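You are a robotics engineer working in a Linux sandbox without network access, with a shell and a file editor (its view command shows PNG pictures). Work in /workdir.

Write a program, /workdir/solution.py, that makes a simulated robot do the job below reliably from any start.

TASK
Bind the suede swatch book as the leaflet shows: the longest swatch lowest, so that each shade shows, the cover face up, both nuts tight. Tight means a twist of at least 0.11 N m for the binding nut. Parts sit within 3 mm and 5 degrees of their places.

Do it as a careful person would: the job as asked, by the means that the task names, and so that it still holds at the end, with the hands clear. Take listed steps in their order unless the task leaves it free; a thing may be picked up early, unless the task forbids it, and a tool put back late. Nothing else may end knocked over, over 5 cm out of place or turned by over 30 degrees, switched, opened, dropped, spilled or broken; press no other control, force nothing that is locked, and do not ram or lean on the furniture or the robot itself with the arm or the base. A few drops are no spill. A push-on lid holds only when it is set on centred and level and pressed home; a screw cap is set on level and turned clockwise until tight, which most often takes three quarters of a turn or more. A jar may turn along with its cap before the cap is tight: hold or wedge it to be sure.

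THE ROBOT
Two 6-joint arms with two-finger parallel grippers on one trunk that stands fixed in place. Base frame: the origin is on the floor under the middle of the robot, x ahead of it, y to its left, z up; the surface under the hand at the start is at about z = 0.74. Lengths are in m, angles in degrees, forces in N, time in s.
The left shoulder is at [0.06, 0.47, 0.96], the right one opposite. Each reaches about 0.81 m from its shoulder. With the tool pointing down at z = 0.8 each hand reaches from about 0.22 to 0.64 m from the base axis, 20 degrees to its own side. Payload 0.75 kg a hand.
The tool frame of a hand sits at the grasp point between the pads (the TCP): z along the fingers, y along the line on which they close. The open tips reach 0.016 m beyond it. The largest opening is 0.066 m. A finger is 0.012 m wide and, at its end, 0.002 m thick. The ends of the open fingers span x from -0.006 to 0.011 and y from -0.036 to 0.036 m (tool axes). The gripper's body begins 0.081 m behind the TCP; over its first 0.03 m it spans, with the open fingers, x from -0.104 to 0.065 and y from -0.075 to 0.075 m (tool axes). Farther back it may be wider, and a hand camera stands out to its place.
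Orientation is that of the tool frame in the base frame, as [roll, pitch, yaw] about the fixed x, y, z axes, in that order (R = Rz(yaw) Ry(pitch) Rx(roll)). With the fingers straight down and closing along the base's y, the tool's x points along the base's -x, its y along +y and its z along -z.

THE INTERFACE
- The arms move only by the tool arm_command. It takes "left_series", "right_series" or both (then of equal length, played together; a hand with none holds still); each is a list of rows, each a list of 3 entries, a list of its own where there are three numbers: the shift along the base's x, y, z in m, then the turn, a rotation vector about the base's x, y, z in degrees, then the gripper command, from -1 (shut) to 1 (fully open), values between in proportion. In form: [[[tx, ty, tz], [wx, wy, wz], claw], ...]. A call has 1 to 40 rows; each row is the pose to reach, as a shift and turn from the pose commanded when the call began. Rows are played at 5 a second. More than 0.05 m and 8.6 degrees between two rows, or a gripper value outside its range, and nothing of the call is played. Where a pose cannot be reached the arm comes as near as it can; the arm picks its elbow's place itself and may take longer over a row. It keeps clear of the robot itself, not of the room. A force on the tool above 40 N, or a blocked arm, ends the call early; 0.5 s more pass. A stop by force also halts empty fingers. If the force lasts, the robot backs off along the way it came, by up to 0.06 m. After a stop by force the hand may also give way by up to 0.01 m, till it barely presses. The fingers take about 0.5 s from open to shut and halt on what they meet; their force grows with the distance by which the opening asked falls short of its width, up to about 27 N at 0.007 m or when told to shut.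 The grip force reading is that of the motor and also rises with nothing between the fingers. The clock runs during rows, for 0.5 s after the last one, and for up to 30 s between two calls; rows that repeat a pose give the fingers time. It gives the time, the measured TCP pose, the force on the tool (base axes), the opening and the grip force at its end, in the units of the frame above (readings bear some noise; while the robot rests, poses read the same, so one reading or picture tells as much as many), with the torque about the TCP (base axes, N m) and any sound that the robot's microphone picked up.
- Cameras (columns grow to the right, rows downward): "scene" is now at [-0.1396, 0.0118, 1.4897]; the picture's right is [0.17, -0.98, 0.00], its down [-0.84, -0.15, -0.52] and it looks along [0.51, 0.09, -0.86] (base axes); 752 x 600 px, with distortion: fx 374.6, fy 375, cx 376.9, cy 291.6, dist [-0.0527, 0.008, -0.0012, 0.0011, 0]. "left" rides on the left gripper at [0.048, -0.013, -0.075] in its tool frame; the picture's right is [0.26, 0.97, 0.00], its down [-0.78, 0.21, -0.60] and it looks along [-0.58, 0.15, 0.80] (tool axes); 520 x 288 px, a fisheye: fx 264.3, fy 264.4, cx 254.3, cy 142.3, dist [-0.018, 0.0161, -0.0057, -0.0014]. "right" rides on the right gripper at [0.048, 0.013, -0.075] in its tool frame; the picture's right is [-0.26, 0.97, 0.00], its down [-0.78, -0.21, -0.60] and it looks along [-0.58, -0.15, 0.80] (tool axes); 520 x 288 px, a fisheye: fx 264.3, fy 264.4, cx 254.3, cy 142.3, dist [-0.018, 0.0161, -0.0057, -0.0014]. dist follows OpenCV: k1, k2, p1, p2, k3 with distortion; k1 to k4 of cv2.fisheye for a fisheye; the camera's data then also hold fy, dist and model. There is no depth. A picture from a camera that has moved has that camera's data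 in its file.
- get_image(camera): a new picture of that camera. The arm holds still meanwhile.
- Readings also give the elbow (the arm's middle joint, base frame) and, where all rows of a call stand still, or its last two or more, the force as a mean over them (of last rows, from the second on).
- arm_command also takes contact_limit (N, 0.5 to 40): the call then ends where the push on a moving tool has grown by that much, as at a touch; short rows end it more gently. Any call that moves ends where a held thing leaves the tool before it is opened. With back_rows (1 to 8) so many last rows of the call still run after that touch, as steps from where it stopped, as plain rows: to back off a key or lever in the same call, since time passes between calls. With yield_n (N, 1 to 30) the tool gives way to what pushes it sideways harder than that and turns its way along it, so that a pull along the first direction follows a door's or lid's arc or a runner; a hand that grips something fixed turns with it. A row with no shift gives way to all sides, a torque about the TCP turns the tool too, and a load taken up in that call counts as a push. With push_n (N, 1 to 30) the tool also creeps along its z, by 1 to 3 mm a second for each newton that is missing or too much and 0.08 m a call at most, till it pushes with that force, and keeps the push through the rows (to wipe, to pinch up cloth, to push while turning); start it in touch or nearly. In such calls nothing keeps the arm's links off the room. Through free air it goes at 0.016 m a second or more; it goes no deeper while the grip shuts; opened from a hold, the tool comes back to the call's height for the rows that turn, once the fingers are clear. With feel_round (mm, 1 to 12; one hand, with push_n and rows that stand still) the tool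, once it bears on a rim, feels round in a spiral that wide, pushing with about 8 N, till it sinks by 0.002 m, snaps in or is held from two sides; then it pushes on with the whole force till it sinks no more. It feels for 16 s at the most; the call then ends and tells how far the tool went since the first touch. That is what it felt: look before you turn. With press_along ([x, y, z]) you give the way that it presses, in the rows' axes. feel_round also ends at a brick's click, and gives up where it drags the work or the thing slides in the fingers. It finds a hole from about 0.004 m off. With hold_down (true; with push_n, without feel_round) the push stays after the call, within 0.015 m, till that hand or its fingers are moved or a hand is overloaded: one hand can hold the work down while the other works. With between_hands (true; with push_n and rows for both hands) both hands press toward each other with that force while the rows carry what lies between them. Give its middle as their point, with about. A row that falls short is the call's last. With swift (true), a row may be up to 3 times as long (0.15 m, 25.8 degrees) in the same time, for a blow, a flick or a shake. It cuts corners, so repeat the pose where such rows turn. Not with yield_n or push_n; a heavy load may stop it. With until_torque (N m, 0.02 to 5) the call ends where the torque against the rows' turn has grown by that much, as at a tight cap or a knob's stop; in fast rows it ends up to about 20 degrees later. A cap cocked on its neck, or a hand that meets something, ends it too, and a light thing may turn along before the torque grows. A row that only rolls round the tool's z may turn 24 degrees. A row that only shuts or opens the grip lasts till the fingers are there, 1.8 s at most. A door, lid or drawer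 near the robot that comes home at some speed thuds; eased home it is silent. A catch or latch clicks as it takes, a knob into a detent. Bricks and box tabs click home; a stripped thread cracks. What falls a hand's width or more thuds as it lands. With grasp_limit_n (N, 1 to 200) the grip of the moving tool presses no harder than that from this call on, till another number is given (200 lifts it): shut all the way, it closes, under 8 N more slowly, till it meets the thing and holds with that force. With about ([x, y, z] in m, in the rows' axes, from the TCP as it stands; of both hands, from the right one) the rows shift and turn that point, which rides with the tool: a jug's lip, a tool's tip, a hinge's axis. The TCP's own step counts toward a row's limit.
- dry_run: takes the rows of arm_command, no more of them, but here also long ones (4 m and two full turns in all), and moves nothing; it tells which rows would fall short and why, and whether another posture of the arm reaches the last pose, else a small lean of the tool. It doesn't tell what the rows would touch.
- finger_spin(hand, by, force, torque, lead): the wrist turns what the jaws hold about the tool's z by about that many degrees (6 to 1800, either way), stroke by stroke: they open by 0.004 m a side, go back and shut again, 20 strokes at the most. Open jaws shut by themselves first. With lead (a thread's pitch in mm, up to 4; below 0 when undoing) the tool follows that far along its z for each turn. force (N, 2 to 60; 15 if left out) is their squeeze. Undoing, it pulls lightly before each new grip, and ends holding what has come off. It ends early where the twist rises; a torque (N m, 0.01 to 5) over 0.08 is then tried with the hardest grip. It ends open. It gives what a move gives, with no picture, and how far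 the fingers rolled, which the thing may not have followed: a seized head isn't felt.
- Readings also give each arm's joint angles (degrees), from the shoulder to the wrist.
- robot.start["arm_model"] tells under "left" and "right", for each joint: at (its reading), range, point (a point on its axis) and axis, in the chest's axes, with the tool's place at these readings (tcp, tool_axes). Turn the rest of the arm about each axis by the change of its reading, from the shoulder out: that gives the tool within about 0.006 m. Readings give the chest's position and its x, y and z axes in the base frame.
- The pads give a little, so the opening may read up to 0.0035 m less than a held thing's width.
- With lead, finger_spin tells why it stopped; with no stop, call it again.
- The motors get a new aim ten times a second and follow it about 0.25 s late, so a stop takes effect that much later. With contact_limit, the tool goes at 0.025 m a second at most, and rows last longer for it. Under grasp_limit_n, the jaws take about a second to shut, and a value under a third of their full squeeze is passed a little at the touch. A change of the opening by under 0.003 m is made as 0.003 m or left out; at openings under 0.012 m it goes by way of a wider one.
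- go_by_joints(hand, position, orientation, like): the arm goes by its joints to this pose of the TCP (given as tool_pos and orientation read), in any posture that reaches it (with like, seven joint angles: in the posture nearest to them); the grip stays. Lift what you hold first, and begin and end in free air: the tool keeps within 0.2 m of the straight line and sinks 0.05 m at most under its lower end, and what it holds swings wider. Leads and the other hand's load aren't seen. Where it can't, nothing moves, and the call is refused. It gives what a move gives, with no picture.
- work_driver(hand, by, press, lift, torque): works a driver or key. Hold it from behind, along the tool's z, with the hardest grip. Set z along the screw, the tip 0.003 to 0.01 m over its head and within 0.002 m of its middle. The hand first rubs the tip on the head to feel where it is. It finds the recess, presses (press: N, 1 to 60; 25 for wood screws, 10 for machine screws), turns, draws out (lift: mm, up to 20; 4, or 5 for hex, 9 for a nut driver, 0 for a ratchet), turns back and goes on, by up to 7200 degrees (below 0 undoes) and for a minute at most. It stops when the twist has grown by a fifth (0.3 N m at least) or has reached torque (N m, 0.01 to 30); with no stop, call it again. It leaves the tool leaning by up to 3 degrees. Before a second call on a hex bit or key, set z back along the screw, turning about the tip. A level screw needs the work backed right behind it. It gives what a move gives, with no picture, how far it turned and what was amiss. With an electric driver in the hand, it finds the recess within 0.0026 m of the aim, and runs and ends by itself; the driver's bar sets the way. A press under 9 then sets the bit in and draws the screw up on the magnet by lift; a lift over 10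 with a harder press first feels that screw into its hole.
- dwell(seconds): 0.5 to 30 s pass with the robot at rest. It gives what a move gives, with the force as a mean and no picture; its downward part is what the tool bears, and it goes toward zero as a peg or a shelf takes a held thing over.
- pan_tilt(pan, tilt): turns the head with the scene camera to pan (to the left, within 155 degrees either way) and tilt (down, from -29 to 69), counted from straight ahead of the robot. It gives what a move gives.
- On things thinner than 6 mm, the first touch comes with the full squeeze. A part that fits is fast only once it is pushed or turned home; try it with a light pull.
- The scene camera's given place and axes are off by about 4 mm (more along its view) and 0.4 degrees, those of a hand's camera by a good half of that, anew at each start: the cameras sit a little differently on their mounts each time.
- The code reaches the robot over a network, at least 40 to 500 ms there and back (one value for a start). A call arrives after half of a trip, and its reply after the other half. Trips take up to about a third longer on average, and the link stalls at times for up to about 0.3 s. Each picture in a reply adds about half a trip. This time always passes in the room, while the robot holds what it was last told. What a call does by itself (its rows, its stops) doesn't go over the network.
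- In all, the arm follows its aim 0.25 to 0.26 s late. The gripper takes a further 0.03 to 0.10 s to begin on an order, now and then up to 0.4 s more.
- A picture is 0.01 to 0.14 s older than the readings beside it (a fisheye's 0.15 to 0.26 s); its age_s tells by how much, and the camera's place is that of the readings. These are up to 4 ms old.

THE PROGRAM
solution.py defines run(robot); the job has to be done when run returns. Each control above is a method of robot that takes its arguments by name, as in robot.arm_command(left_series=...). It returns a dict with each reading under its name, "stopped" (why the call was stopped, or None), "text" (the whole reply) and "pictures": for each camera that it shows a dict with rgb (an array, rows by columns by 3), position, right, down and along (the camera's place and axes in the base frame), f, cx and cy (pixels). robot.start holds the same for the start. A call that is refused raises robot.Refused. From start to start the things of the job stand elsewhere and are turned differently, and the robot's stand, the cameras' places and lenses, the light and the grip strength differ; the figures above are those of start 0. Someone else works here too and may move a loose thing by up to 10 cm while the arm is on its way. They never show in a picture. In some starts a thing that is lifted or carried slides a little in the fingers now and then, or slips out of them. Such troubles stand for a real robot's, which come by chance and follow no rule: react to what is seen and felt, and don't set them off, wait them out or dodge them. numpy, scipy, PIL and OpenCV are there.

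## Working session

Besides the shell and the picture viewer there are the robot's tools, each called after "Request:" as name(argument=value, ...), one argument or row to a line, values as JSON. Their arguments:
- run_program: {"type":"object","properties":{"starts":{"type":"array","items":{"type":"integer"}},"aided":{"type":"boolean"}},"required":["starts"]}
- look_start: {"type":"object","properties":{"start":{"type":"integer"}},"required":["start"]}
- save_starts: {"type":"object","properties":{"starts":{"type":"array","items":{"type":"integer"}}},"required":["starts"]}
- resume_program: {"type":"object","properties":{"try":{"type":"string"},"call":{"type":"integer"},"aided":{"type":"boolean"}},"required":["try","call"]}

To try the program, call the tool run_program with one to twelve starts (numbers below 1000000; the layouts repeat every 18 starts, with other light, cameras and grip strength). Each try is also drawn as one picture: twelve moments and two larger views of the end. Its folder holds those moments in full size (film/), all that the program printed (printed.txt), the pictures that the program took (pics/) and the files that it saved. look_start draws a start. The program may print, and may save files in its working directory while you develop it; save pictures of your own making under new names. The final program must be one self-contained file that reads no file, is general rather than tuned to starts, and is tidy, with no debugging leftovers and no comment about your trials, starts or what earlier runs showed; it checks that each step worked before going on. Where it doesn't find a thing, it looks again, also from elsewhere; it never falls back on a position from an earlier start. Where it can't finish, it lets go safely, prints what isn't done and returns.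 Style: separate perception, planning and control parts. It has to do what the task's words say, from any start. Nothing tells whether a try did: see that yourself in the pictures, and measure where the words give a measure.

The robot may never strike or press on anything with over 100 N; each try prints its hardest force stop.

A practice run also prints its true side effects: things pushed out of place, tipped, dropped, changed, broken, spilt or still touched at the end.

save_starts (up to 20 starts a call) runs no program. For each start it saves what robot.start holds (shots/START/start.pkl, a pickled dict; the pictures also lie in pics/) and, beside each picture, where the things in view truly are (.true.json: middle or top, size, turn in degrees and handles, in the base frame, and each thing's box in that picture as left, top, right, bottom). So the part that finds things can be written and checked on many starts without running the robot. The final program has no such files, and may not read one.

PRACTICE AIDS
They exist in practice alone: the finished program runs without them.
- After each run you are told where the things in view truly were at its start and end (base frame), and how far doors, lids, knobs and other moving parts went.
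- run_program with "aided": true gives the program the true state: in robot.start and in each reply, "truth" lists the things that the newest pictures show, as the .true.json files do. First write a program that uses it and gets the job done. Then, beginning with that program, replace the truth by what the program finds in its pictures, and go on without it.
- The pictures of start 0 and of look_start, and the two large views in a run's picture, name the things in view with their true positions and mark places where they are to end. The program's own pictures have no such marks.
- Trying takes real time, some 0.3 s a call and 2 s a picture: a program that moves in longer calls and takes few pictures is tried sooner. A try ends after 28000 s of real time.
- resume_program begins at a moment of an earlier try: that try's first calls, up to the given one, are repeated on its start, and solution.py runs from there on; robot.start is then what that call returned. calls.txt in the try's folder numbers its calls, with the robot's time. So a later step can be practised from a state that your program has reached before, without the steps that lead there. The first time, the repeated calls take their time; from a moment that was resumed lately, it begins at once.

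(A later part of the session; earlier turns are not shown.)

```bash
cd /workdir; grep -n "_fasten0" runs/065_start222/trace.txt; awk '/===== _fasten0/{f=1} f' runs/065_start222/trace.txt | cut -c1-260 | head -150
```

```text
355:===== _fasten0 t=708.5
===== _fasten0 t=708.5
hold_book
    glide z24.5 [-0.4 -0.2 -0.1 -0.1 -0.1 -0.0] F [-0.9 -1.3  3.3]
    glide z18.5 [-0.9 -0.2  0.4 -0.1 -0.2 -0.0] F [-1.2 -1.0  3.6]
    glide z14.5 [ 1.3  0.4 -0.8 -0.3  0.3 -0.1] F [-1.4 -1.4  5.1]
take left t=715 stretch 0.347
  find_nut v109  [-1.3 -0.6  0.0 -0.0 -0.0  0.0] 0.86 0.84 nan nan nan nan
  find_nut v110  [ 0.1  0.0 -0.0 -0.0  0.0 -0.0] 0.84 0.76 nan nan nan nan
    glide z9.0 [-0.9 -1.3  0.1  0.1 -0.1 -0.2] F [-3.0  2.7  1.3]
    glide z4.0 [ 1.0 -1.0  2.2  0.0 -0.5 -0.3] F [ 1.6 -1.6  3.0]
    glide z-0.0 [-1.6  0.9 -2.7  0.5  0.1 -0.2] F [-6.7  5.0  3.3]
  find_nut v111  [-0.0  0.0 -0.0  0.0 -0.0 -0.0] 0.82 0.71 nan nan nan nan
    glide z9.0 [ 0.4 -0.5  0.8 -0.1  0.1 -0.0] F [-0.1  1.1  2.3]
    glide z4.0 [-0.1 -0.1  0.5  0.1  0.3 -0.0] F [-2.4  1.7  2.5]
    glide z-0.0 [-1.0  0.4 -0.5  0.2  0.5 -0.0] F [-4.1  3.6  1.8]
  find_nut v112  [ 0.5 -0.4  0.0 -0.0  0.0 -0.0] 0.92 0.56 nan nan nan nan
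start_on_post
  find_book v113 binding plate [-1.7  0.6  0.0  0.0  0.0  0.6] 0.90 0.91 0.64 0.90 0.56 0.67
_enter_post
  find_nut v114  [-0.1 -0.3  0.0 -0.0  0.0 -0.0] 0.91 0.78 nan nan nan nan
    glide z56.8 [ 0.9 -0.5  1.6  0.3 -0.1 -0.0] F [ 1.2 -0.9  1.0]
    glide z51.8 [-0.7 -0.1  0.0  0.3  0.5 -0.1] F [-0.9  0.9  1.9]
    glide z47.8 [-1.0  0.1 -1.4  0.3  0.7 -0.1] F [-1.5  2.5  2.4]
    glide z56.8 [ 1.4  0.1  1.7 -0.2  0.0  0.1] F [ 0.4 -0.8  1.9]
    glide z51.8 [ 0.2  0.2 -0.3 -0.1  0.4 -0.0] F [ 1.4 -1.0  1.2]
    glide z47.8 [-0.8 -0.4 -0.8 -0.3  0.7  0.1] F [0.2 0.3 1.6]
    glide z56.8 [-1.2 -0.2 -0.6 -0.1  0.6 -0.0] F [-2.4  1.9  1.9]
    glide z51.8 [-2.0 -0.3 -1.2 -0.2  0.9 -0.0] F [-3.1  3.4  1.3]
    glide z47.8 [-1.5 -0.4 -2.0 -0.2  1.0 -0.0] F [-3.9  4.6  2.5]
    glide z56.8 [ 0.9  0.4  1.2  0.0  0.2 -0.1] F [-1.3  0.9  2.3]
    glide z51.8 [-0.1 -0.4  0.1 -0.2  0.6 -0.0] F [-2.0  2.5  1.3]
    glide z47.8 [-1.6 -0.5 -1.8 -0.2  1.1 -0.0] F [-3.2  5.6  2.3]
    glide z56.8 [ 2.0  0.6  1.4  0.1 -0.3 -0.1] F [ 1.3 -1.5  3.1]
    glide z51.8 [-0.1 -0.4 -0.9 -0.1  0.5 -0.0] F [-2.8  3.7  0.6]
    glide z47.8 [ 0.0  0.8 -0.5  0.1  0.5 -0.1] F [-0.7  1.3  1.3]
    glide z42.8 [-0.4  0.2  0.9 -0.1  0.7  0.1] F [-1.6  2.5  3.9]
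    roll -100 to 55 Tz 0.12 Fz 5 w 18.6 g26 [-108, -51]
 -> _enter_post False
  find_book v116 binding plate NONE 0.91 0.78 nan nan nan nan
  SETBACK the book is not where it was
 ! start_on_post Setback('the book is not where it was')
##### afresh t=822.1 back 418 28 778 y-109 t11; brown 417 32 763 y-109 t11; red 420 38 767 y-109 t11; orange 422 43 771 y-109 t11; beige 424 48 775 y-108 t11; green 426 53 780 y-108 t11; blue 428 58 784 y-108 t11; grey 430 63 788 y-108 t11; front 432 68 792 y-
lay_down left t=822 stretch 0.545
  SETBACK the left arm did not finish its move: stopped in row 26 (left hand): the held thing left the tool; the commanded pose is now the measured one
 ! lay_down Setback('the left arm did not finish its move: stopped in row 26 (left hand): the held thing left the tool; the commanded pose is now the measured one')
##### afresh t=828.7 back 335 30 763 y-87 t0; brown 336 32 748 y-86 t0; red 335 39 751 y-86 t0; orange 335 45 754 y-86 t0; beige 335 50 758 y-87 t0; green 335 56 761 y-87 t0; blue 334 62 765 y-87 t0; grey 334 68 768 y-87 t0; front 334 74 771 y-87 t0; binding 3
  survey v117 binding 0.75 nuts 0.10
  survey v118 nuts 0.30
  survey v119 nuts 0.30
  survey v120 nuts 0.30
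  survey v121 nuts 0.30
  survey v122 nuts 0.30
  survey v123 nuts 0.30
stock book [336.0  75.0 -88.6] nuts [652.0 262.0] [230.0 642.0]
  find_book v125 binding plate [ 1.8 -1.0  0.0  0.0  0.0  1.6] 0.80 0.78 0.40 0.74 nan nan
  find_nut_on_post v125  [-0.3 -0.2 -2.1  0.0  0.0 87.0] 0.89 0.60 nan nan nan nan
  find_nut_on_post v125  NONE 0.23 0.35 nan nan nan nan
hold_book
    glide z24.5 [ 0.7  0.6  0.4 -0.4  0.3 -0.2] F [ 0.4 -0.8  2.8]
    glide z18.5 [ 0.8  0.8 -0.3 -0.5  0.4 -0.2] F [2.4 2.1 2.6]
    glide z14.5 [ 1.4  0.7 -1.6 -0.5  0.4 -0.2] F [-0.2 -2.4  5.5]
  find_book v129 binding plate NONE 0.91 0.70 0.39 nan nan nan
  SETBACK the book is not where it was
##### afresh t=924.3 back 335 30 763 y-87 t0; brown 336 32 748 y-86 t0; red 335 38 751 y-86 t0; orange 335 44 755 y-86 t0; beige 335 50 758 y-87 t0; green 335 56 761 y-87 t0; blue 334 62 765 y-87 t0; grey 334 68 768 y-87 t0; front 334 74 772 y-87 t0; binding 3
  survey v130 binding 0.73 nuts 0.98
stock book [337.0  75.0 -88.6] nuts [650.0 264.0]
  find_book v132 binding plate [0.3 0.1 0.0 0.0 0.0 0.1] 0.80 0.78 0.43 0.73 nan nan
  find_nut_on_post v132  [-0.4 -0.2 -2.3  0.0  0.0 86.9] 0.89 0.71 nan nan nan nan
  find_nut_on_post v132  NONE 0.24 0.36 nan nan nan nan
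hold_book
    glide z24.5 [-1.9 -1.4  1.1  0.4 -0.2  0.4] F [-2.5 -2.9  2.8]
    glide z18.5 [-1.3 -0.2  0.7 -0.0 -0.1  0.3] F [-1.5 -2.3  2.1]
    glide z14.5 [ 0.2  0.2 -1.0 -0.1  0.0  0.3] F [-1.5 -4.1  7.0]
  find_book v136 binding plate NONE 0.88 0.71 0.39 nan nan nan
  SETBACK the book is not where it was
##### afresh t=992.5 back 336 30 763 y-87 t0; brown 336 32 748 y-86 t0; red 336 38 751 y-86 t0; orange 335 44 755 y-86 t0; beige 335 49 758 y-86 t0; green 335 55 761 y-87 t0; blue 334 61 765 y-87 t0; grey 334 67 768 y-87 t0; front 334 73 772 y-87 t0; binding 3
  survey v137 binding 0.75 nuts 0.96
stock book [337.0  74.0 -88.6] nuts [648.0 264.0]
  find_book v139 binding plate [ 0.6  0.1  0.0  0.0  0.0 -0.0] 0.79 0.76 0.42 0.72 nan nan
  find_nut_on_post v139  [-0.6 -0.2 -2.3  0.0  0.0 86.9] 0.85 0.71 nan nan nan nan
  find_nut_on_post v139  NONE 0.25 0.41 nan nan nan nan
hold_book
    glide z24.5 [-1.1 -2.4  1.8  0.6  0.2  0.3] F [-2.9 -3.5  1.9]
    glide z18.5 [ 0.1 -1.0  0.6  0.3  0.4  0.1] F [-1.7 -2.3  3.4]
    glide z14.5 [ 1.4 -0.6 -1.1  0.2  0.5  0.1] F [-6.1 -6.4  7.1]
  find_book v143 binding plate NONE 0.88 0.72 0.38 nan nan nan
  SETBACK the book is not where it was
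##### afresh t=1060.5 back 336 30 763 y-87 t0; brown 337 31 748 y-86 t0; red 336 38 751 y-86 t0; orange 336 44 755 y-86 t0; beige 335 49 758 y-86 t0; green 335 55 761 y-87 t0; blue 335 61 765 y-87 t0; grey 334 67 768 y-87 t0; front 334 73 772 y-87 t0; binding 
  survey v144 binding 0.74 nuts 0.98
stock book [337.0  74.0 -88.6] nuts [650.0 264.0]
  find_book v146 binding plate [-0.2  0.2  0.0  0.0  0.0  0.3] 0.79 0.76 0.49 0.74 nan nan
  find_nut_on_post v146  [-0.5 -0.2 -2.6  0.0  0.0 86.6] 0.81 0.66 nan nan nan nan
  find_nut_on_post v146  NONE 0.23 0.40 nan nan nan nan
hold_book
    glide z24.5 [ 0.2  1.2  0.5 -0.3  0.1 -0.2] F [-0.3 -1.7  1.9]
    glide z18.5 [ 0.6  1.8 -0.1 -0.5  0.1 -0.2] F [0.0 0.6 2.6]
    glide z14.5 [ 1.3  1.2 -1.3 -0.4  0.1 -0.2] F [-3.6 -4.7  7.1]
  find_book v150 binding plate NONE 0.92 0.71 0.38 nan nan nan
  SETBACK the book is not where it was
##### afresh t=1128.9 back 336 29 763 y-87 t0; brown 337 30 748 y-86 t0; red 336 37 751 y-86 t0; orange 336 43 754 y-86 t0; beige 336 48 758 y-86 t0; green 335 54 761 y-86 t0; blue 335 60 765 y-86 t0; grey 335 66 768 y-86 t0; front 334 72 771 y-86 t0; binding 
  survey v151 binding 0.72 nuts 0.98
stock book [337.0  73.0 -87.7] nuts [650.0 266.0]
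  find_book v153 binding plate [1.4 0.2 0.0 0.0 0.0 0.2] 0.81 0.78 0.40 0.75 nan nan
  find_nut_on_post v153  [-0.4 -0.1 -2.3  0.0  0.0 86.4] 0.86 0.69 nan nan nan nan
  find_nut_on_post v153  NONE 0.22 0.37 nan nan nan nan
hold_book
    glide z24.5 [-1.3  0.3  0.5 -0.2 -0.2  0.2] F [-1.4 -1.7  2.2]
    glide z18.5 [-1.3 -1.0  1.3  0.2 -0.1 -0.0] F [-4.0 -3.5  2.8]
    glide z14.5 [ 0.3 -1.4 -0.9  0.3  0.2 -0.2] F [-5.3 -6.6  5.6]
  find_book v157 binding plate NONE 0.89 0.73 0.39 nan nan nan
  SETBACK the book is not where it was
##### afresh t=1197.4 back 337 28 763 y-87 t0; brown 338 30 748 y-85 t0; red 337 36 751 y-85 t0; orange 336 42 755 y-85 t0; beige 336 48 758 y-86 t0; green 336 54 761 y-86 t0; blue 335 60 765 y-86 t0; grey 335 65 768 y-86 t0; front 335 71 772 y-86 t0; binding 
  survey v158 binding 0.71 nuts 0.97
stock book [338.0  72.0 -87.1] nuts [650.0 264.0]
  find_book v160 binding plate [ 0.8  0.1  0.0  0.0  0.0 -0.0] 0.82 0.76 0.43 0.76 nan nan
  find_nut_on_post v160  [-0.6 -0.2 -2.6  0.0  0.0 86.5] 0.85 0.66 nan nan nan nan
  find_nut_on_post v160  NONE 0.24 0.34 nan nan nan nan
hold_book
    glide z24.5 [-1.1 -0.8  0.5  0.2 -0.3  0.1] F [-3.6 -2.8  2.9]
    glide z18.5 [-0.7 -0.5  0.3  0.1 -0.2  0.1] F [-2.2 -2.7  3.4]
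    glide z14.5 [ 0.2  0.1 -1.4 -0.0 -0.0 -0.0] F [-3.5 -4.0  5.1]
  find_book v164 binding plate NONE 0.93 0.73 0.21 nan nan nan
  SETBACK the book is not where it was
===== _stand_down t=1266.4
```

View /workdir/runs/065_start222/film.png

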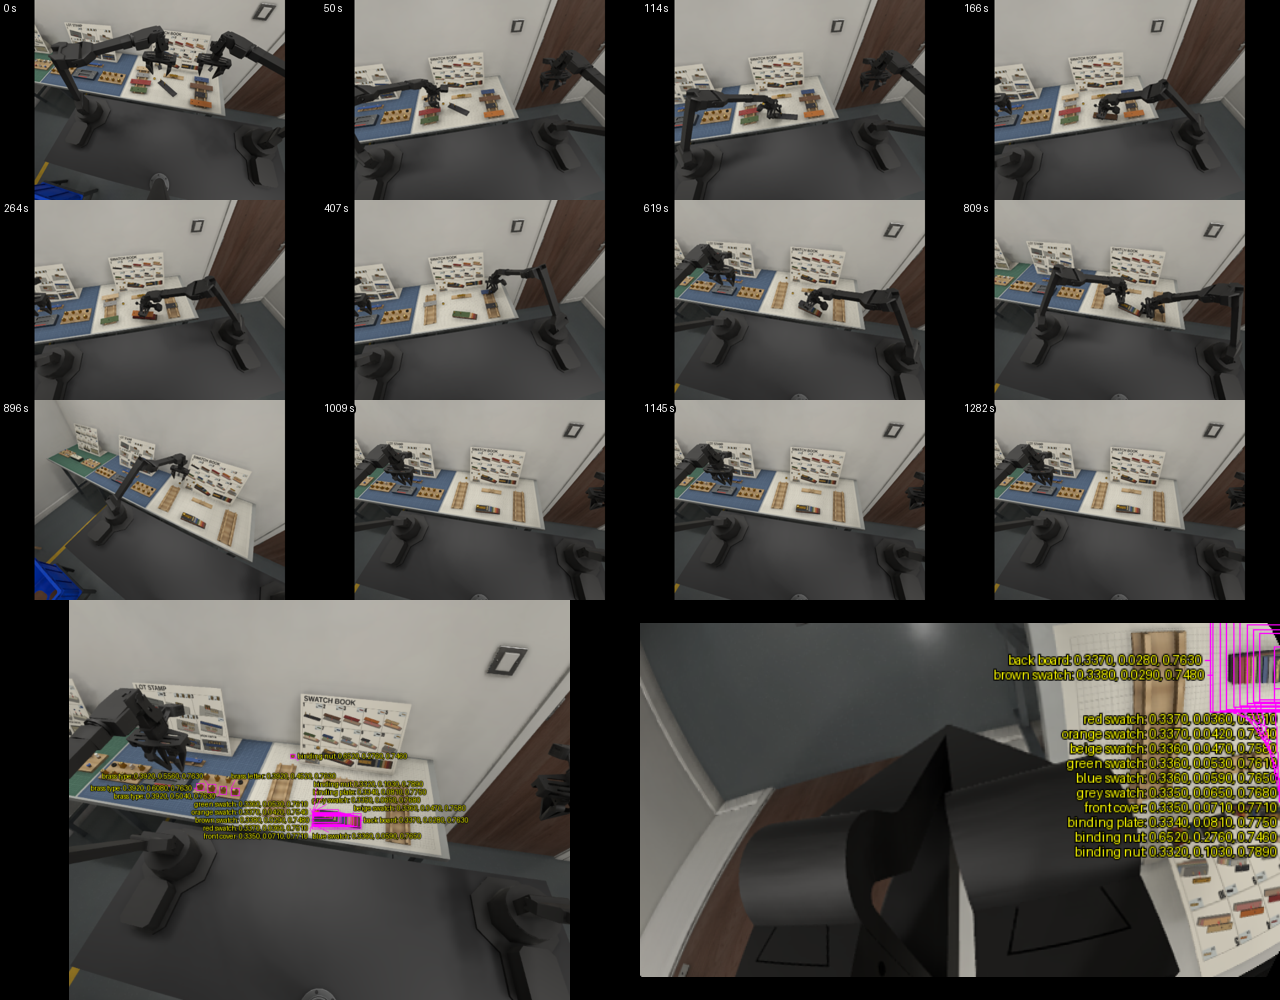

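```bash
cd /workdir; cat src/k_arm.py src/n_flats.py
```

```text
# ======================================================================================
# Control: one arm
# ======================================================================================

class Setback(Exception):
    """A step didn't work out, but the job may go on after a fresh look."""


class Arm:
    """Moves one arm in the world frame, allowing for the sag and the friction of its joints."""

    OPENING = 0.066
    FINE = [1, 3, 4, 5]      # shoulder and wrist: the joints that make short moves well
    STIFFNESS = np.array([43, 265, 227, 10, 37, 10.4])       # N m for each radian that a joint trails its aim

    def __init__(self, robot, side, lattice):
        self.robot, self.side, self.lattice = robot, side, lattice
        start = robot.start
        self.kin = Kinematics(start['arm_model'][side], np.array(start['chest position']))
        self.read(start)
        self.calibration = Calibration(self.kin, inverse(self.kin.forward(self.joints)) @ self._picture().pose)
        self.extra_sag, self.extra_play = np.zeros(6), np.zeros(6)
        self.aim = self.joints + self._lag(self.joints, 0)
        self.aim_known = False
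        self.claw = 1.0
        self.held = None         # or a thing and its frame in the tool's
        self.last_view = None
        self.shunned = []        # postures in which something went wrong
        self.partner = None      # the other arm

    # ---- state

    def read(self, reply):
        self.reply = reply
        joints = self.kin.from_readings(reply[self.side + '_joint angles'])
        read = pose(Rotation.from_euler('xyz', reply[self.side + '_orientation'], degrees=True).as_matrix(),
                    reply[self.side + '_tool_pos'])
        self.joints = self._refined(joints, read, np.eye(4))
        self.width = reply[self.side + '_grip_width']
        self.force = np.array(reply[self.side + '_wrist_force'])
        self.torque = np.array(reply[self.side + '_wrist_torque'])

    def _refined(self, joints, read, mount):
        model = self.kin.forward(joints) @ mount
        weighted = self.kin.jacobian(joints, model[:3, 3]).T * np.repeat([50.0, 1.0], 3)
        normal = weighted @ self.kin.jacobian(joints, model[:3, 3]) + 0.5 * np.eye(6)
        return joints + np.linalg.solve(normal, weighted @ gap(read, model))

    @property
    def tool(self):
        return self.calibration.tool(self.joints)

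    def grips(self, part):
        return self.claw == -1 and abs(self.width - part.width) < 0.005

    def _lag(self, joints, heading):
        """How far the aim has to lie beyond joints that move the given ways (-1, 0 or 1)."""
        tool, _, points = self.kin.chain(joints)
        lever = -self.kin.jacobian(joints, (tool[:3, 3] + points[3]) / 2)[2]
        sag = np.array([0.02, 0.31, -0.46, 0, -0.04, 0]) - np.array([0, 3.17, 0, 5.25, 3.46, 0]) * lever
        play = np.array([0.33, 0.11, 0.36, 0.11, 0.03, 0.26]) + np.array([0, 1.25, 0, 1.34, 1.28, 0]) * np.abs(lever)
        return np.radians(sag + play * heading) + self.extra_sag + self.extra_play * heading

    # ---- commands

    def _lose_aims(self):
        """A move that is cut short leaves both arms aiming at about where they are."""
        for arm in (self, self.partner):
            arm.read(self.reply)
            arm.aim, arm.aim_known = arm.joints + arm._lag(arm.joints, 0), False

    def _play(self, aims, **options):
        """Plays joint aims as rows of the tool."""
        for first in range(0, len(aims), 40):
            origin = self.kin.forward(self.aim)
            steps = [gap(self.kin.forward(aim), origin) for aim in aims[first:first + 40]]
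            rows = [[step[:3].tolist(), np.degrees(step[3:]).tolist(), self.claw] for step in steps]
            try:
                self.read(self.robot.arm_command(**{self.side + '_series': rows}, **options))
            except self.robot.Refused as refusal:
                raise Setback('a move of the %s arm was refused: %s' % (self.side, refusal))
            self.aim = aims[first:first + 40][-1]
            trouble = self.reply['stopped'] or next((key for key in self.reply if 'out of reach' in key), None)
            if trouble:
                self._lose_aims()
                raise Setback('the %s arm did not finish its move: %s' % (self.side, trouble))

    def jump(self, joints):
        """Goes through free air by an absolute command, after which the aim is known exactly; if the robot will."""
        aim = joints + self._lag(joints, 0)
        tool = self.kin.forward(aim)
        orientation = Rotation.from_matrix(tool[:3, :3]).as_euler('xyz', degrees=True)
        try:
            self.read(self.robot.go_by_joints(hand=self.side, position=tool[:3, 3].tolist(),
                                              orientation=orientation.tolist(), like=self.kin.to_readings(aim)))
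        except self.robot.Refused:
            return
        self.aim, self.aim_known = aim, True
        if self.reply['stopped']:
            self._lose_aims()

    def follow(self, path, learn=False, **options):
        """Takes the joints through the readings in path, one a row."""
        before, aims, last = self.joints, [], self.joints
        for joints in path:
            heading = np.clip((joints - last) / np.radians(0.03), -1, 1)
            aims.append(joints + self._lag(joints, heading))
            last = joints
        self._play(aims + aims[-1:], **options)
        if learn:
            slid = (np.abs(heading) == 1) & ((self.joints - before) * heading > np.radians(0.1))
            surprise = slid * np.clip(path[-1] - self.joints, -0.006, 0.006)
            self.extra_sag += 0.15 * surprise
            self.extra_play += 0.15 * surprise * heading

    def _spaced(self, at, step, angle):
        """Joints at(s) for s up to 1, close enough for rows of the given length and turn."""
        tools = [self.kin.forward(at(s)) for s in np.linspace(0, 1, 13)]
        moves = np.array([gap(b, a) for a, b in zip(tools, tools[1:])])
        count = 12 * max(np.linalg.norm(moves[:, :3], axis=1).max() / step,
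                         np.linalg.norm(moves[:, 3:], axis=1).max() / np.radians(angle))
        count = int(np.ceil(max(count, 2)))
        return [at((i + 1) / count) for i in range(count)]

    def line(self, target, step=0.012, **options):
        """Moves the tool along a straight line."""
        start = self.tool
        way = gap(target, start)
        path = self._spaced(lambda s: self.calibration.joints(nudged(start, way * s)), step, 3)
        if np.abs(np.diff([self.joints] + path, axis=0)).max() > 0.5 or self.kin.margin(path[-1]) < -0.1:
            raise Setback('the %s arm cannot go straight there' % self.side)
        self.follow(path, **options)

    def sweep(self, way, step=0.03):
        """Moves briskly along a way that is given by evenly spaced joints."""
        marks = np.linspace(0, 1, len(way))
        self.follow(self._spaced(lambda s: np.array([np.interp(s, marks, joint) for joint in way.T]), step, 6))

    def glide(self, target, point, step=0.0015, learn=True):
        """Brings point, a frame that rides on the tool, to the target's place and yaw; its tilt is left free."""
        joints, calibration = self.joints.copy(), self.calibration
        start = self.tool @ point
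        way = gap(target, start)
        count = max(3, int(np.ceil(np.linalg.norm(way[:3]) / step)))
        path = []
        for row in range(1, count + 1):
            goal = nudged(start, way * row / count)
            for _ in range(2):
                slopes = calibration.jacobian(joints, point)[np.ix_([0, 1, 2, 5], self.FINE)]
                joints[self.FINE] += np.linalg.solve(slopes, gap(goal, calibration.tool(joints) @ point)[[0, 1, 2, 5]])
            path.append(joints.copy())
        self.follow(path, learn)

    def jaws(self, width, force=None):
        self.claw = float(np.clip(2 * width / self.OPENING - 1, -1, 1))
        options = {} if force is None else {'grasp_limit_n': force}
        self._play([self.aim] * 2, **options)

    def relax(self):
        """Takes the load off the joints, so that the hand stays put when it lets go."""
        self._play([self.joints + self._lag(self.joints, 0)] * 2)

    def bear_down(self, force):
        """Presses the fingertips straight down on what they touch."""
        lever = -self.kin.jacobian(self.joints, apply(self.kin.forward(self.joints), TIP))[2]
        rest = self.joints + self._lag(self.joints, 0)
        self._play([rest + share * force * lever / self.STIFFNESS for share in (0.3, 0.6, 1, 1)])

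    def roll(self, angle, point=None):
        """Turns the last joint; below zero, that is clockwise for a hand that points down.

        If point, a frame that rides on the tool, is given, the shoulder and the wrist keep it in its place.
        """
        count = int(np.ceil(abs(angle) / np.radians(18 if point is None else 6)))
        aims, steadying = [self.aim], self.FINE[:3]
        for _ in range(count):
            aim = aims[-1] + [0, 0, 0, 0, 0, angle / count]
            if point is not None:
                before, after = ((self.kin.forward(joints) @ point)[:3, 3] for joints in (aims[-1], aim))
                aim[steadying] += np.linalg.solve(self.kin.jacobian(aim, after)[:3, steadying], before - after)
            aims.append(aim)
        self._play(aims[1:] + aims[-1:])

    def wiggle(self, angle):
        """Rolls the hand to and fro."""
        self._play([self.aim + [0, 0, 0, 0, 0, way * angle] for way in (1, 1, -1, -1, 1, 1, -1, -1, 0, 0)])

    @property
    def twist(self):
        """The clockwise torque of the last joint, with its own friction."""
        return self.torque[2]

    # ---- sight

    def _picture(self):
        return View(self.robot.get_image(camera=self.side)['pictures'][self.side])

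    def look(self):
        """A picture from the hand, placed in the world frame; a fix on the grid improves the calibration."""
        view = self._picture()
        self.joints = self._refined(self.joints, view.pose, self.calibration.read_mount)
        view.pose = self.calibration.camera(self.joints)
        hide_fingers(view, self.tool, self.width)
        if self.held:
            hide_load(view, self.held[0], self.tool @ self.held[1])
        found = grid_fix(view, loose=len(self.calibration.fixes) < 3)
        camera = found and self.lattice.place(*found, view.pose, self.calibration)
        if camera is not None:
            self.calibration.add(self.joints, camera, found[1])
            view.pose = self.calibration.camera(self.joints)
        self.last_view = view
        return view

    def measure_mount(self, views):
        """Finds where the camera sits on the hand from the outline of the open fingers."""
        calibration, outline = self.calibration, fingers_outline(self.width)
        views = [copy.copy(view) for view in views]
        for view in views:
            view.pose, view.hidden = calibration.read_mount, 0 * view.hidden
        steps = steps_within(0.009, 0.006, 0.0105, pitch=0.0015)
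        guess = likeliest(views[-1:], lambda eye: outline, np.eye(4), steps, 3)
        fit = Fit(views, lambda eye: outline, guess, [0.005] * 3 + [0.002] * 3)
        if min(fit.support(0), fit.support(2)) < 0.5:
            return False
        calibration.mean[6:9] = gap(inverse(fit.frame) @ calibration.read_mount, calibration.read_mount)[:3]
        calibration.spread[6:9] = 0.0004
        return True


# ======================================================================================
# Control: flat parts
# ======================================================================================

THREADS_END = 0.008          # so far below the posts' tips, a part may catch where their threads end
PAST_THREADS = 0.0125


class FlatWork:
    def __init__(self, hands):
        self.hands, self.bench = hands, hands.bench

    def take(self, arm, part, frame, grasp):
        tip = shift(*apply(grasp, TIP))
        arm.jaws(part.width + SPARE)
        self.hands.travel(arm, frame @ grasp)
        frame = needed(find_flat(arm.look(), part, frame, 0.018), 'the %s is not where it was' % part.name)
        for _ in range(3):
            arm.line(shift(z=0.018) @ frame @ grasp, 0.006)
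            frame = needed(find_flat(arm.look(), part, frame, 0), 'the %s has moved' % part.name)
            miss = self.hands.lower(arm, frame @ tip, inverse(grasp) @ tip, (0.009, 0.004, 0))
            if np.linalg.norm(miss[:2]) < 0.003 and -0.0015 < miss[2] < 0.002:
                break
        else:
            raise Setback('the fingers do not get down beside the %s' % part.name)
        self.hands.grasp(arm, part, frame, EDGE_GRIP)
        self.bench.loose.pop(part, None)

    def _off_tips(self, arm):
        """Where the lower rims of the held part's holes are, as seen from the posts' tips."""
        part, frame = arm.held
        holes = apply(inverse(self.bench.book) @ arm.tool @ frame, lattice_of(HOLE_X, [0], [-part.thick]))
        return holes - lattice_of(HOLE_X, [0], [POST_HEIGHT])

    def _on_posts(self, arm, least=0.001):
        """Whether the posts stand at least so far in both holes of the held part."""
        holes = self._off_tips(arm)
        return holes[:, 2].max() < -least and np.linalg.norm(holes[:, :2], axis=1).max() < 0.012

    def _work_down(self, arm, depth, least, along=0.0):
        """Takes the held part so far down the posts, wiggling it where it catches; says whether it got there."""
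        def lacking():
            return self._off_tips(arm)[:, 2].mean() + depth
        part, frame = arm.held
        arm.glide(self.bench.book @ shift(along, 0, POST_HEIGHT + part.thick - depth), frame, 0.002, learn=False)
        for angle in (2, 3):
            if lacking() > 0.002 or not self._on_posts(arm, least):
                arm.wiggle(np.radians(angle))
        self.hands.check_held(arm)
        return lacking() < 0.0033 and self._on_posts(arm, least)

    def _enter_posts(self, arm):
        """Lowers the part in the hand onto the posts; says whether they have gone into its holes."""
        part, frame = arm.held
        over_posts = self.bench.book @ shift(z=POST_HEIGHT + part.thick) @ inverse(frame)
        self.hands.travel(arm, side_viewpoint(self.bench, arm, over_posts))
        self.hands.sight_book([arm.look()], 0.012)
        tips = self.bench.book @ shift(z=POST_HEIGHT + part.thick)
        arm.line(shift(z=0.02) @ tips @ inverse(frame), 0.008)
        frame = self.hands.check_held(arm)
        for attempt in range(5):
            if attempt or tilt_of(arm.tool @ frame) > np.radians(2):
                arm.line(shift(z=0.02) @ tips @ inverse(frame), 0.005)
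            self.hands.lower(arm, tips, frame, (0.011, 0.006, 0.003))
            if np.linalg.norm(self._off_tips(arm)[:, :2], axis=1).max() < 0.001 + 0.0001 * attempt:
                break
        return self._work_down(arm, 0.0055, 0.001)

    def _slide_down(self, arm):
        """Takes a part that is on the posts as far down as the fingers can follow; says whether it got there."""
        part, frame = arm.held
        overhang = -min(0.0, apply(inverse(frame), finger_points(arm.width))[:, 2].min() + part.thick)
        depth = POST_HEIGHT - top_of(part) + part.thick - overhang - 0.0005
        if part is not PLATE:        # the fingers can pass beside the pile
            depth = max(depth, PAST_THREADS)
        stages = (PAST_THREADS, depth) if depth > PAST_THREADS + 0.004 else (depth,)
        return all(any(self._work_down(arm, stage, min(THREADS_END, stage - 0.002), along)
                       for along in (0, -0.0015, 0.0015)) for stage in stages)

    def put_on_posts(self, arm):
        """Puts the part in the hand into the book. One that was taken where it hung on the posts stays on them."""
        bench, (part, _) = self.bench, arm.held
        for attempt in range(4):
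            if ((attempt == 0 and self._on_posts(arm)) or self._enter_posts(arm)) and self._slide_down(arm):
                break
        else:
            raise Setback('the %s does not go onto the posts' % part.name)
        self.hands.let_go(arm, part)
        bench.loose[part] = bench.book @ shift(z=top_of(part))
        self.hands.rise(arm)
        view = arm.look()
        book = find_book([view], part, bench.book, 0.008)
        if book is None or not lies_in_book(view, part, book):
            raise Setback('the %s is not seen in the book' % part.name)
        bench.add_to_book(part, book)
```

```bash
cd /workdir; for s in 227 233 236 239 208; do echo "== $s"; cat runs/065_start$s/printed.txt; done; grep -B6 -A1 "SETBACK the book is not" runs/065_start227/trace.txt | cut -c1-200
```

```text
== 227
Setback: the beige swatch is not seen in the book.
  at t=321.4
Setback: the binding plate is not seen in the book.
  at t=681.6
   post 0 depth 0.0 nut in hand [ 1.3 -0.3 20.2]
   hangs False v135 [(775, 0)]
   post 0 depth 1.1 nut in hand [ 1.6 -0.5 22.3]
   -- turned, and called shallow
   hangs True v138 [(789, 5)]
   post 0 depth 0.5 nut in hand [ 1.6 -0.5 22.3]
Setback: the book is not where it was.
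  at t=1239.0
Setback: the book is not where it was.
  at t=1370.2
   post 1 depth 2.2 nut in hand [ 0.6  0.2 17.3]
   -- called shallow
   hangs False v188 [(776, 0)]
   post 1 depth 1.2 nut in hand [ 0.4 -0.1 16.1]
The book is bound and both nuts are tight.
== 233
   post 0 depth 2.0 nut in hand [ 2.1 -0.5 19.2]
   -- turned, and called shallow
   hangs False v111 [(787, 5)]
Setback: the book is not where it was.
  at t=733.8
   post 0 depth 2.3 nut in hand [ 1.0 -0.6 20.4]
   post 1 depth 2.4 nut in hand [ 1.3 -0.5 17.5]
   -- turned, and called shallow
   hangs True v149 [(784, 3)]
   post 1 depth 2.0 nut in hand [ 1.3 -0.5 17.5]
The book is bound and both nuts are tight.
== 236
Setback: the left arm did not finish its move: stopped in row 6 (left hand): the held thing left the tool; the commanded pose is now the measured one.
  at t=305.8
   post 0 depth 0.8 nut in hand [ 3.1  0.1 18.2]
   hangs False v126 [(775, 0)]
   post 0 depth 0.1 nut in hand [ 3.3  0.0 19.6]
   hangs False v129 [(775, 0)]
   post 0 depth 2.0 nut in hand [ 3.3  0.1 19.3]
   -- turned, and called shallow
   hangs False v132 [(788, 5)]
Setback: the book is not where it was.
  at t=856.7
Setback: the left arm did not finish its move: stopped in row 26 (left hand): the held thing left the tool; the commanded pose is now the measured one.
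  at t=863.6
Setback: the book is out of reach.
  at t=935.7
Setback: the book is out of reach.
  at t=997.2
Setback: the book is out of reach.
  at t=1058.6
Setback: the book is out of reach.
  at t=1121.5
Setback: the book is out of reach.
  at t=1184.8
Setback: the book is out of reach.
Not done: the nut on post 1 is not tight; the nut on post 2 is not tight.
== 239
Setback: the left arm did not finish its move: stopped in row 11 (left hand): the held thing left the tool; the commanded pose is now the measured one.
  at t=415.2
   post 0 depth 2.4 nut in hand [ 0.4 -0.2 18.0]
   -- turned, and called shallow
   hangs False v112 [(787, 5)]
Setback: the book is not where it was.
  at t=885.9
Setback: the left arm did not finish its move: stopped in row 23 (left hand): the force on the tool passed its limit at 40 N (the readings are from after the stop); the commanded pose is now the measured one.
  at t=908.5
Setback: the book is out of reach.
  at t=998.0
Setback: the book is out of reach.
  at t=1075.2
Setback: the book is out of reach.
  at t=1150.4
Setback: the book is out of reach.
  at t=1228.0
Setback: the book is out of reach.
  at t=1309.0
Setback: the book is out of reach.
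Not done: the nut on post 1 is not tight; the nut on post 2 is not tight.
== 208
Setback: the left arm did not finish its move: stopped in row 6 (left hand): the held thing left the tool; the commanded pose is now the measured one.
  at t=341.2
Setback: the left arm did not finish its move: stopped in row 5 (left hand): the held thing left the tool; the commanded pose is now the measured one.
  at t=419.4
Setback: the left arm did not finish its move: stopped in row 8 (left hand): the held thing left the tool; the commanded pose is now the measured one.
  at t=698.4
   post 0 depth 0.0 nut in hand [ 1.2 -0.3 18.2]
   hangs False v144 [(775, 0)]
   post 0 depth 2.5 nut in hand [ 1.2 -0.4 18.3]
   -- turned, and called shallow
   hangs False v147 [(788, 5)]
Setback: the book is not where it was.
  at t=949.0
Setback: the book is not where it was.
  at t=1099.7
Setback: the book is not where it was.
  at t=1250.1
Setback: the right hand does not rest on the book.
  at t=1374.7
Setback: the right hand does not rest on the book.
  at t=1475.7
Setback: the right hand does not rest on the book.
  at t=1576.0
Setback: the right hand does not rest on the book.
  at t=1676.2
Setback: the book is not where it was.
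Not done: the nut on post 1 is not tight; the nut on post 2 is not tight.
    glide z8.9 [-1.7  2.2 -2.2  0.3  0.6  0.0] F [-5.5  5.6  2.7]
    glide z3.9 [ 0.8 -0.5 -1.4 -0.5 -0.2  0.0] F [0.4 0.2 1.3]
    glide z-0.1 [ 0.7 -0.5  0.0 -0.5 -0.1  0.0] F [-1.8  3.2  2.3]
  find_nut v163  [-0.2  0.4 -0.1  0.0 -0.0 -0.0] 0.78 0.75 nan nan nan nan
start_on_post
  find_book v164 binding plate NONE 0.78 0.75 nan nan nan nan
  SETBACK the book is not where it was
 ! start_on_post Setback('the book is not where it was')
--
    glide z8.9 [-0.3  0.4 -0.0  0.1 -0.1 -0.0] F [-3.8  3.5  2.4]
    glide z3.9 [ 0.5 -0.3  1.0 -0.1 -0.3 -0.0] F [-1.5  1.5  3.4]
    glide z-0.1 [ 1.0 -1.1  0.6 -0.3 -0.5 -0.0] F [-0.1 -0.2  2.4]
  find_nut v174  [ 0.7 -0.3  0.0 -0.0  0.0 -0.0] 0.76 0.55 nan nan nan nan
start_on_post
  find_book v175 binding plate NONE 0.42 0.25 0.48 0.19 nan 0.30
  SETBACK the book is not where it was
 ! start_on_post Setback('the book is not where it was')
```

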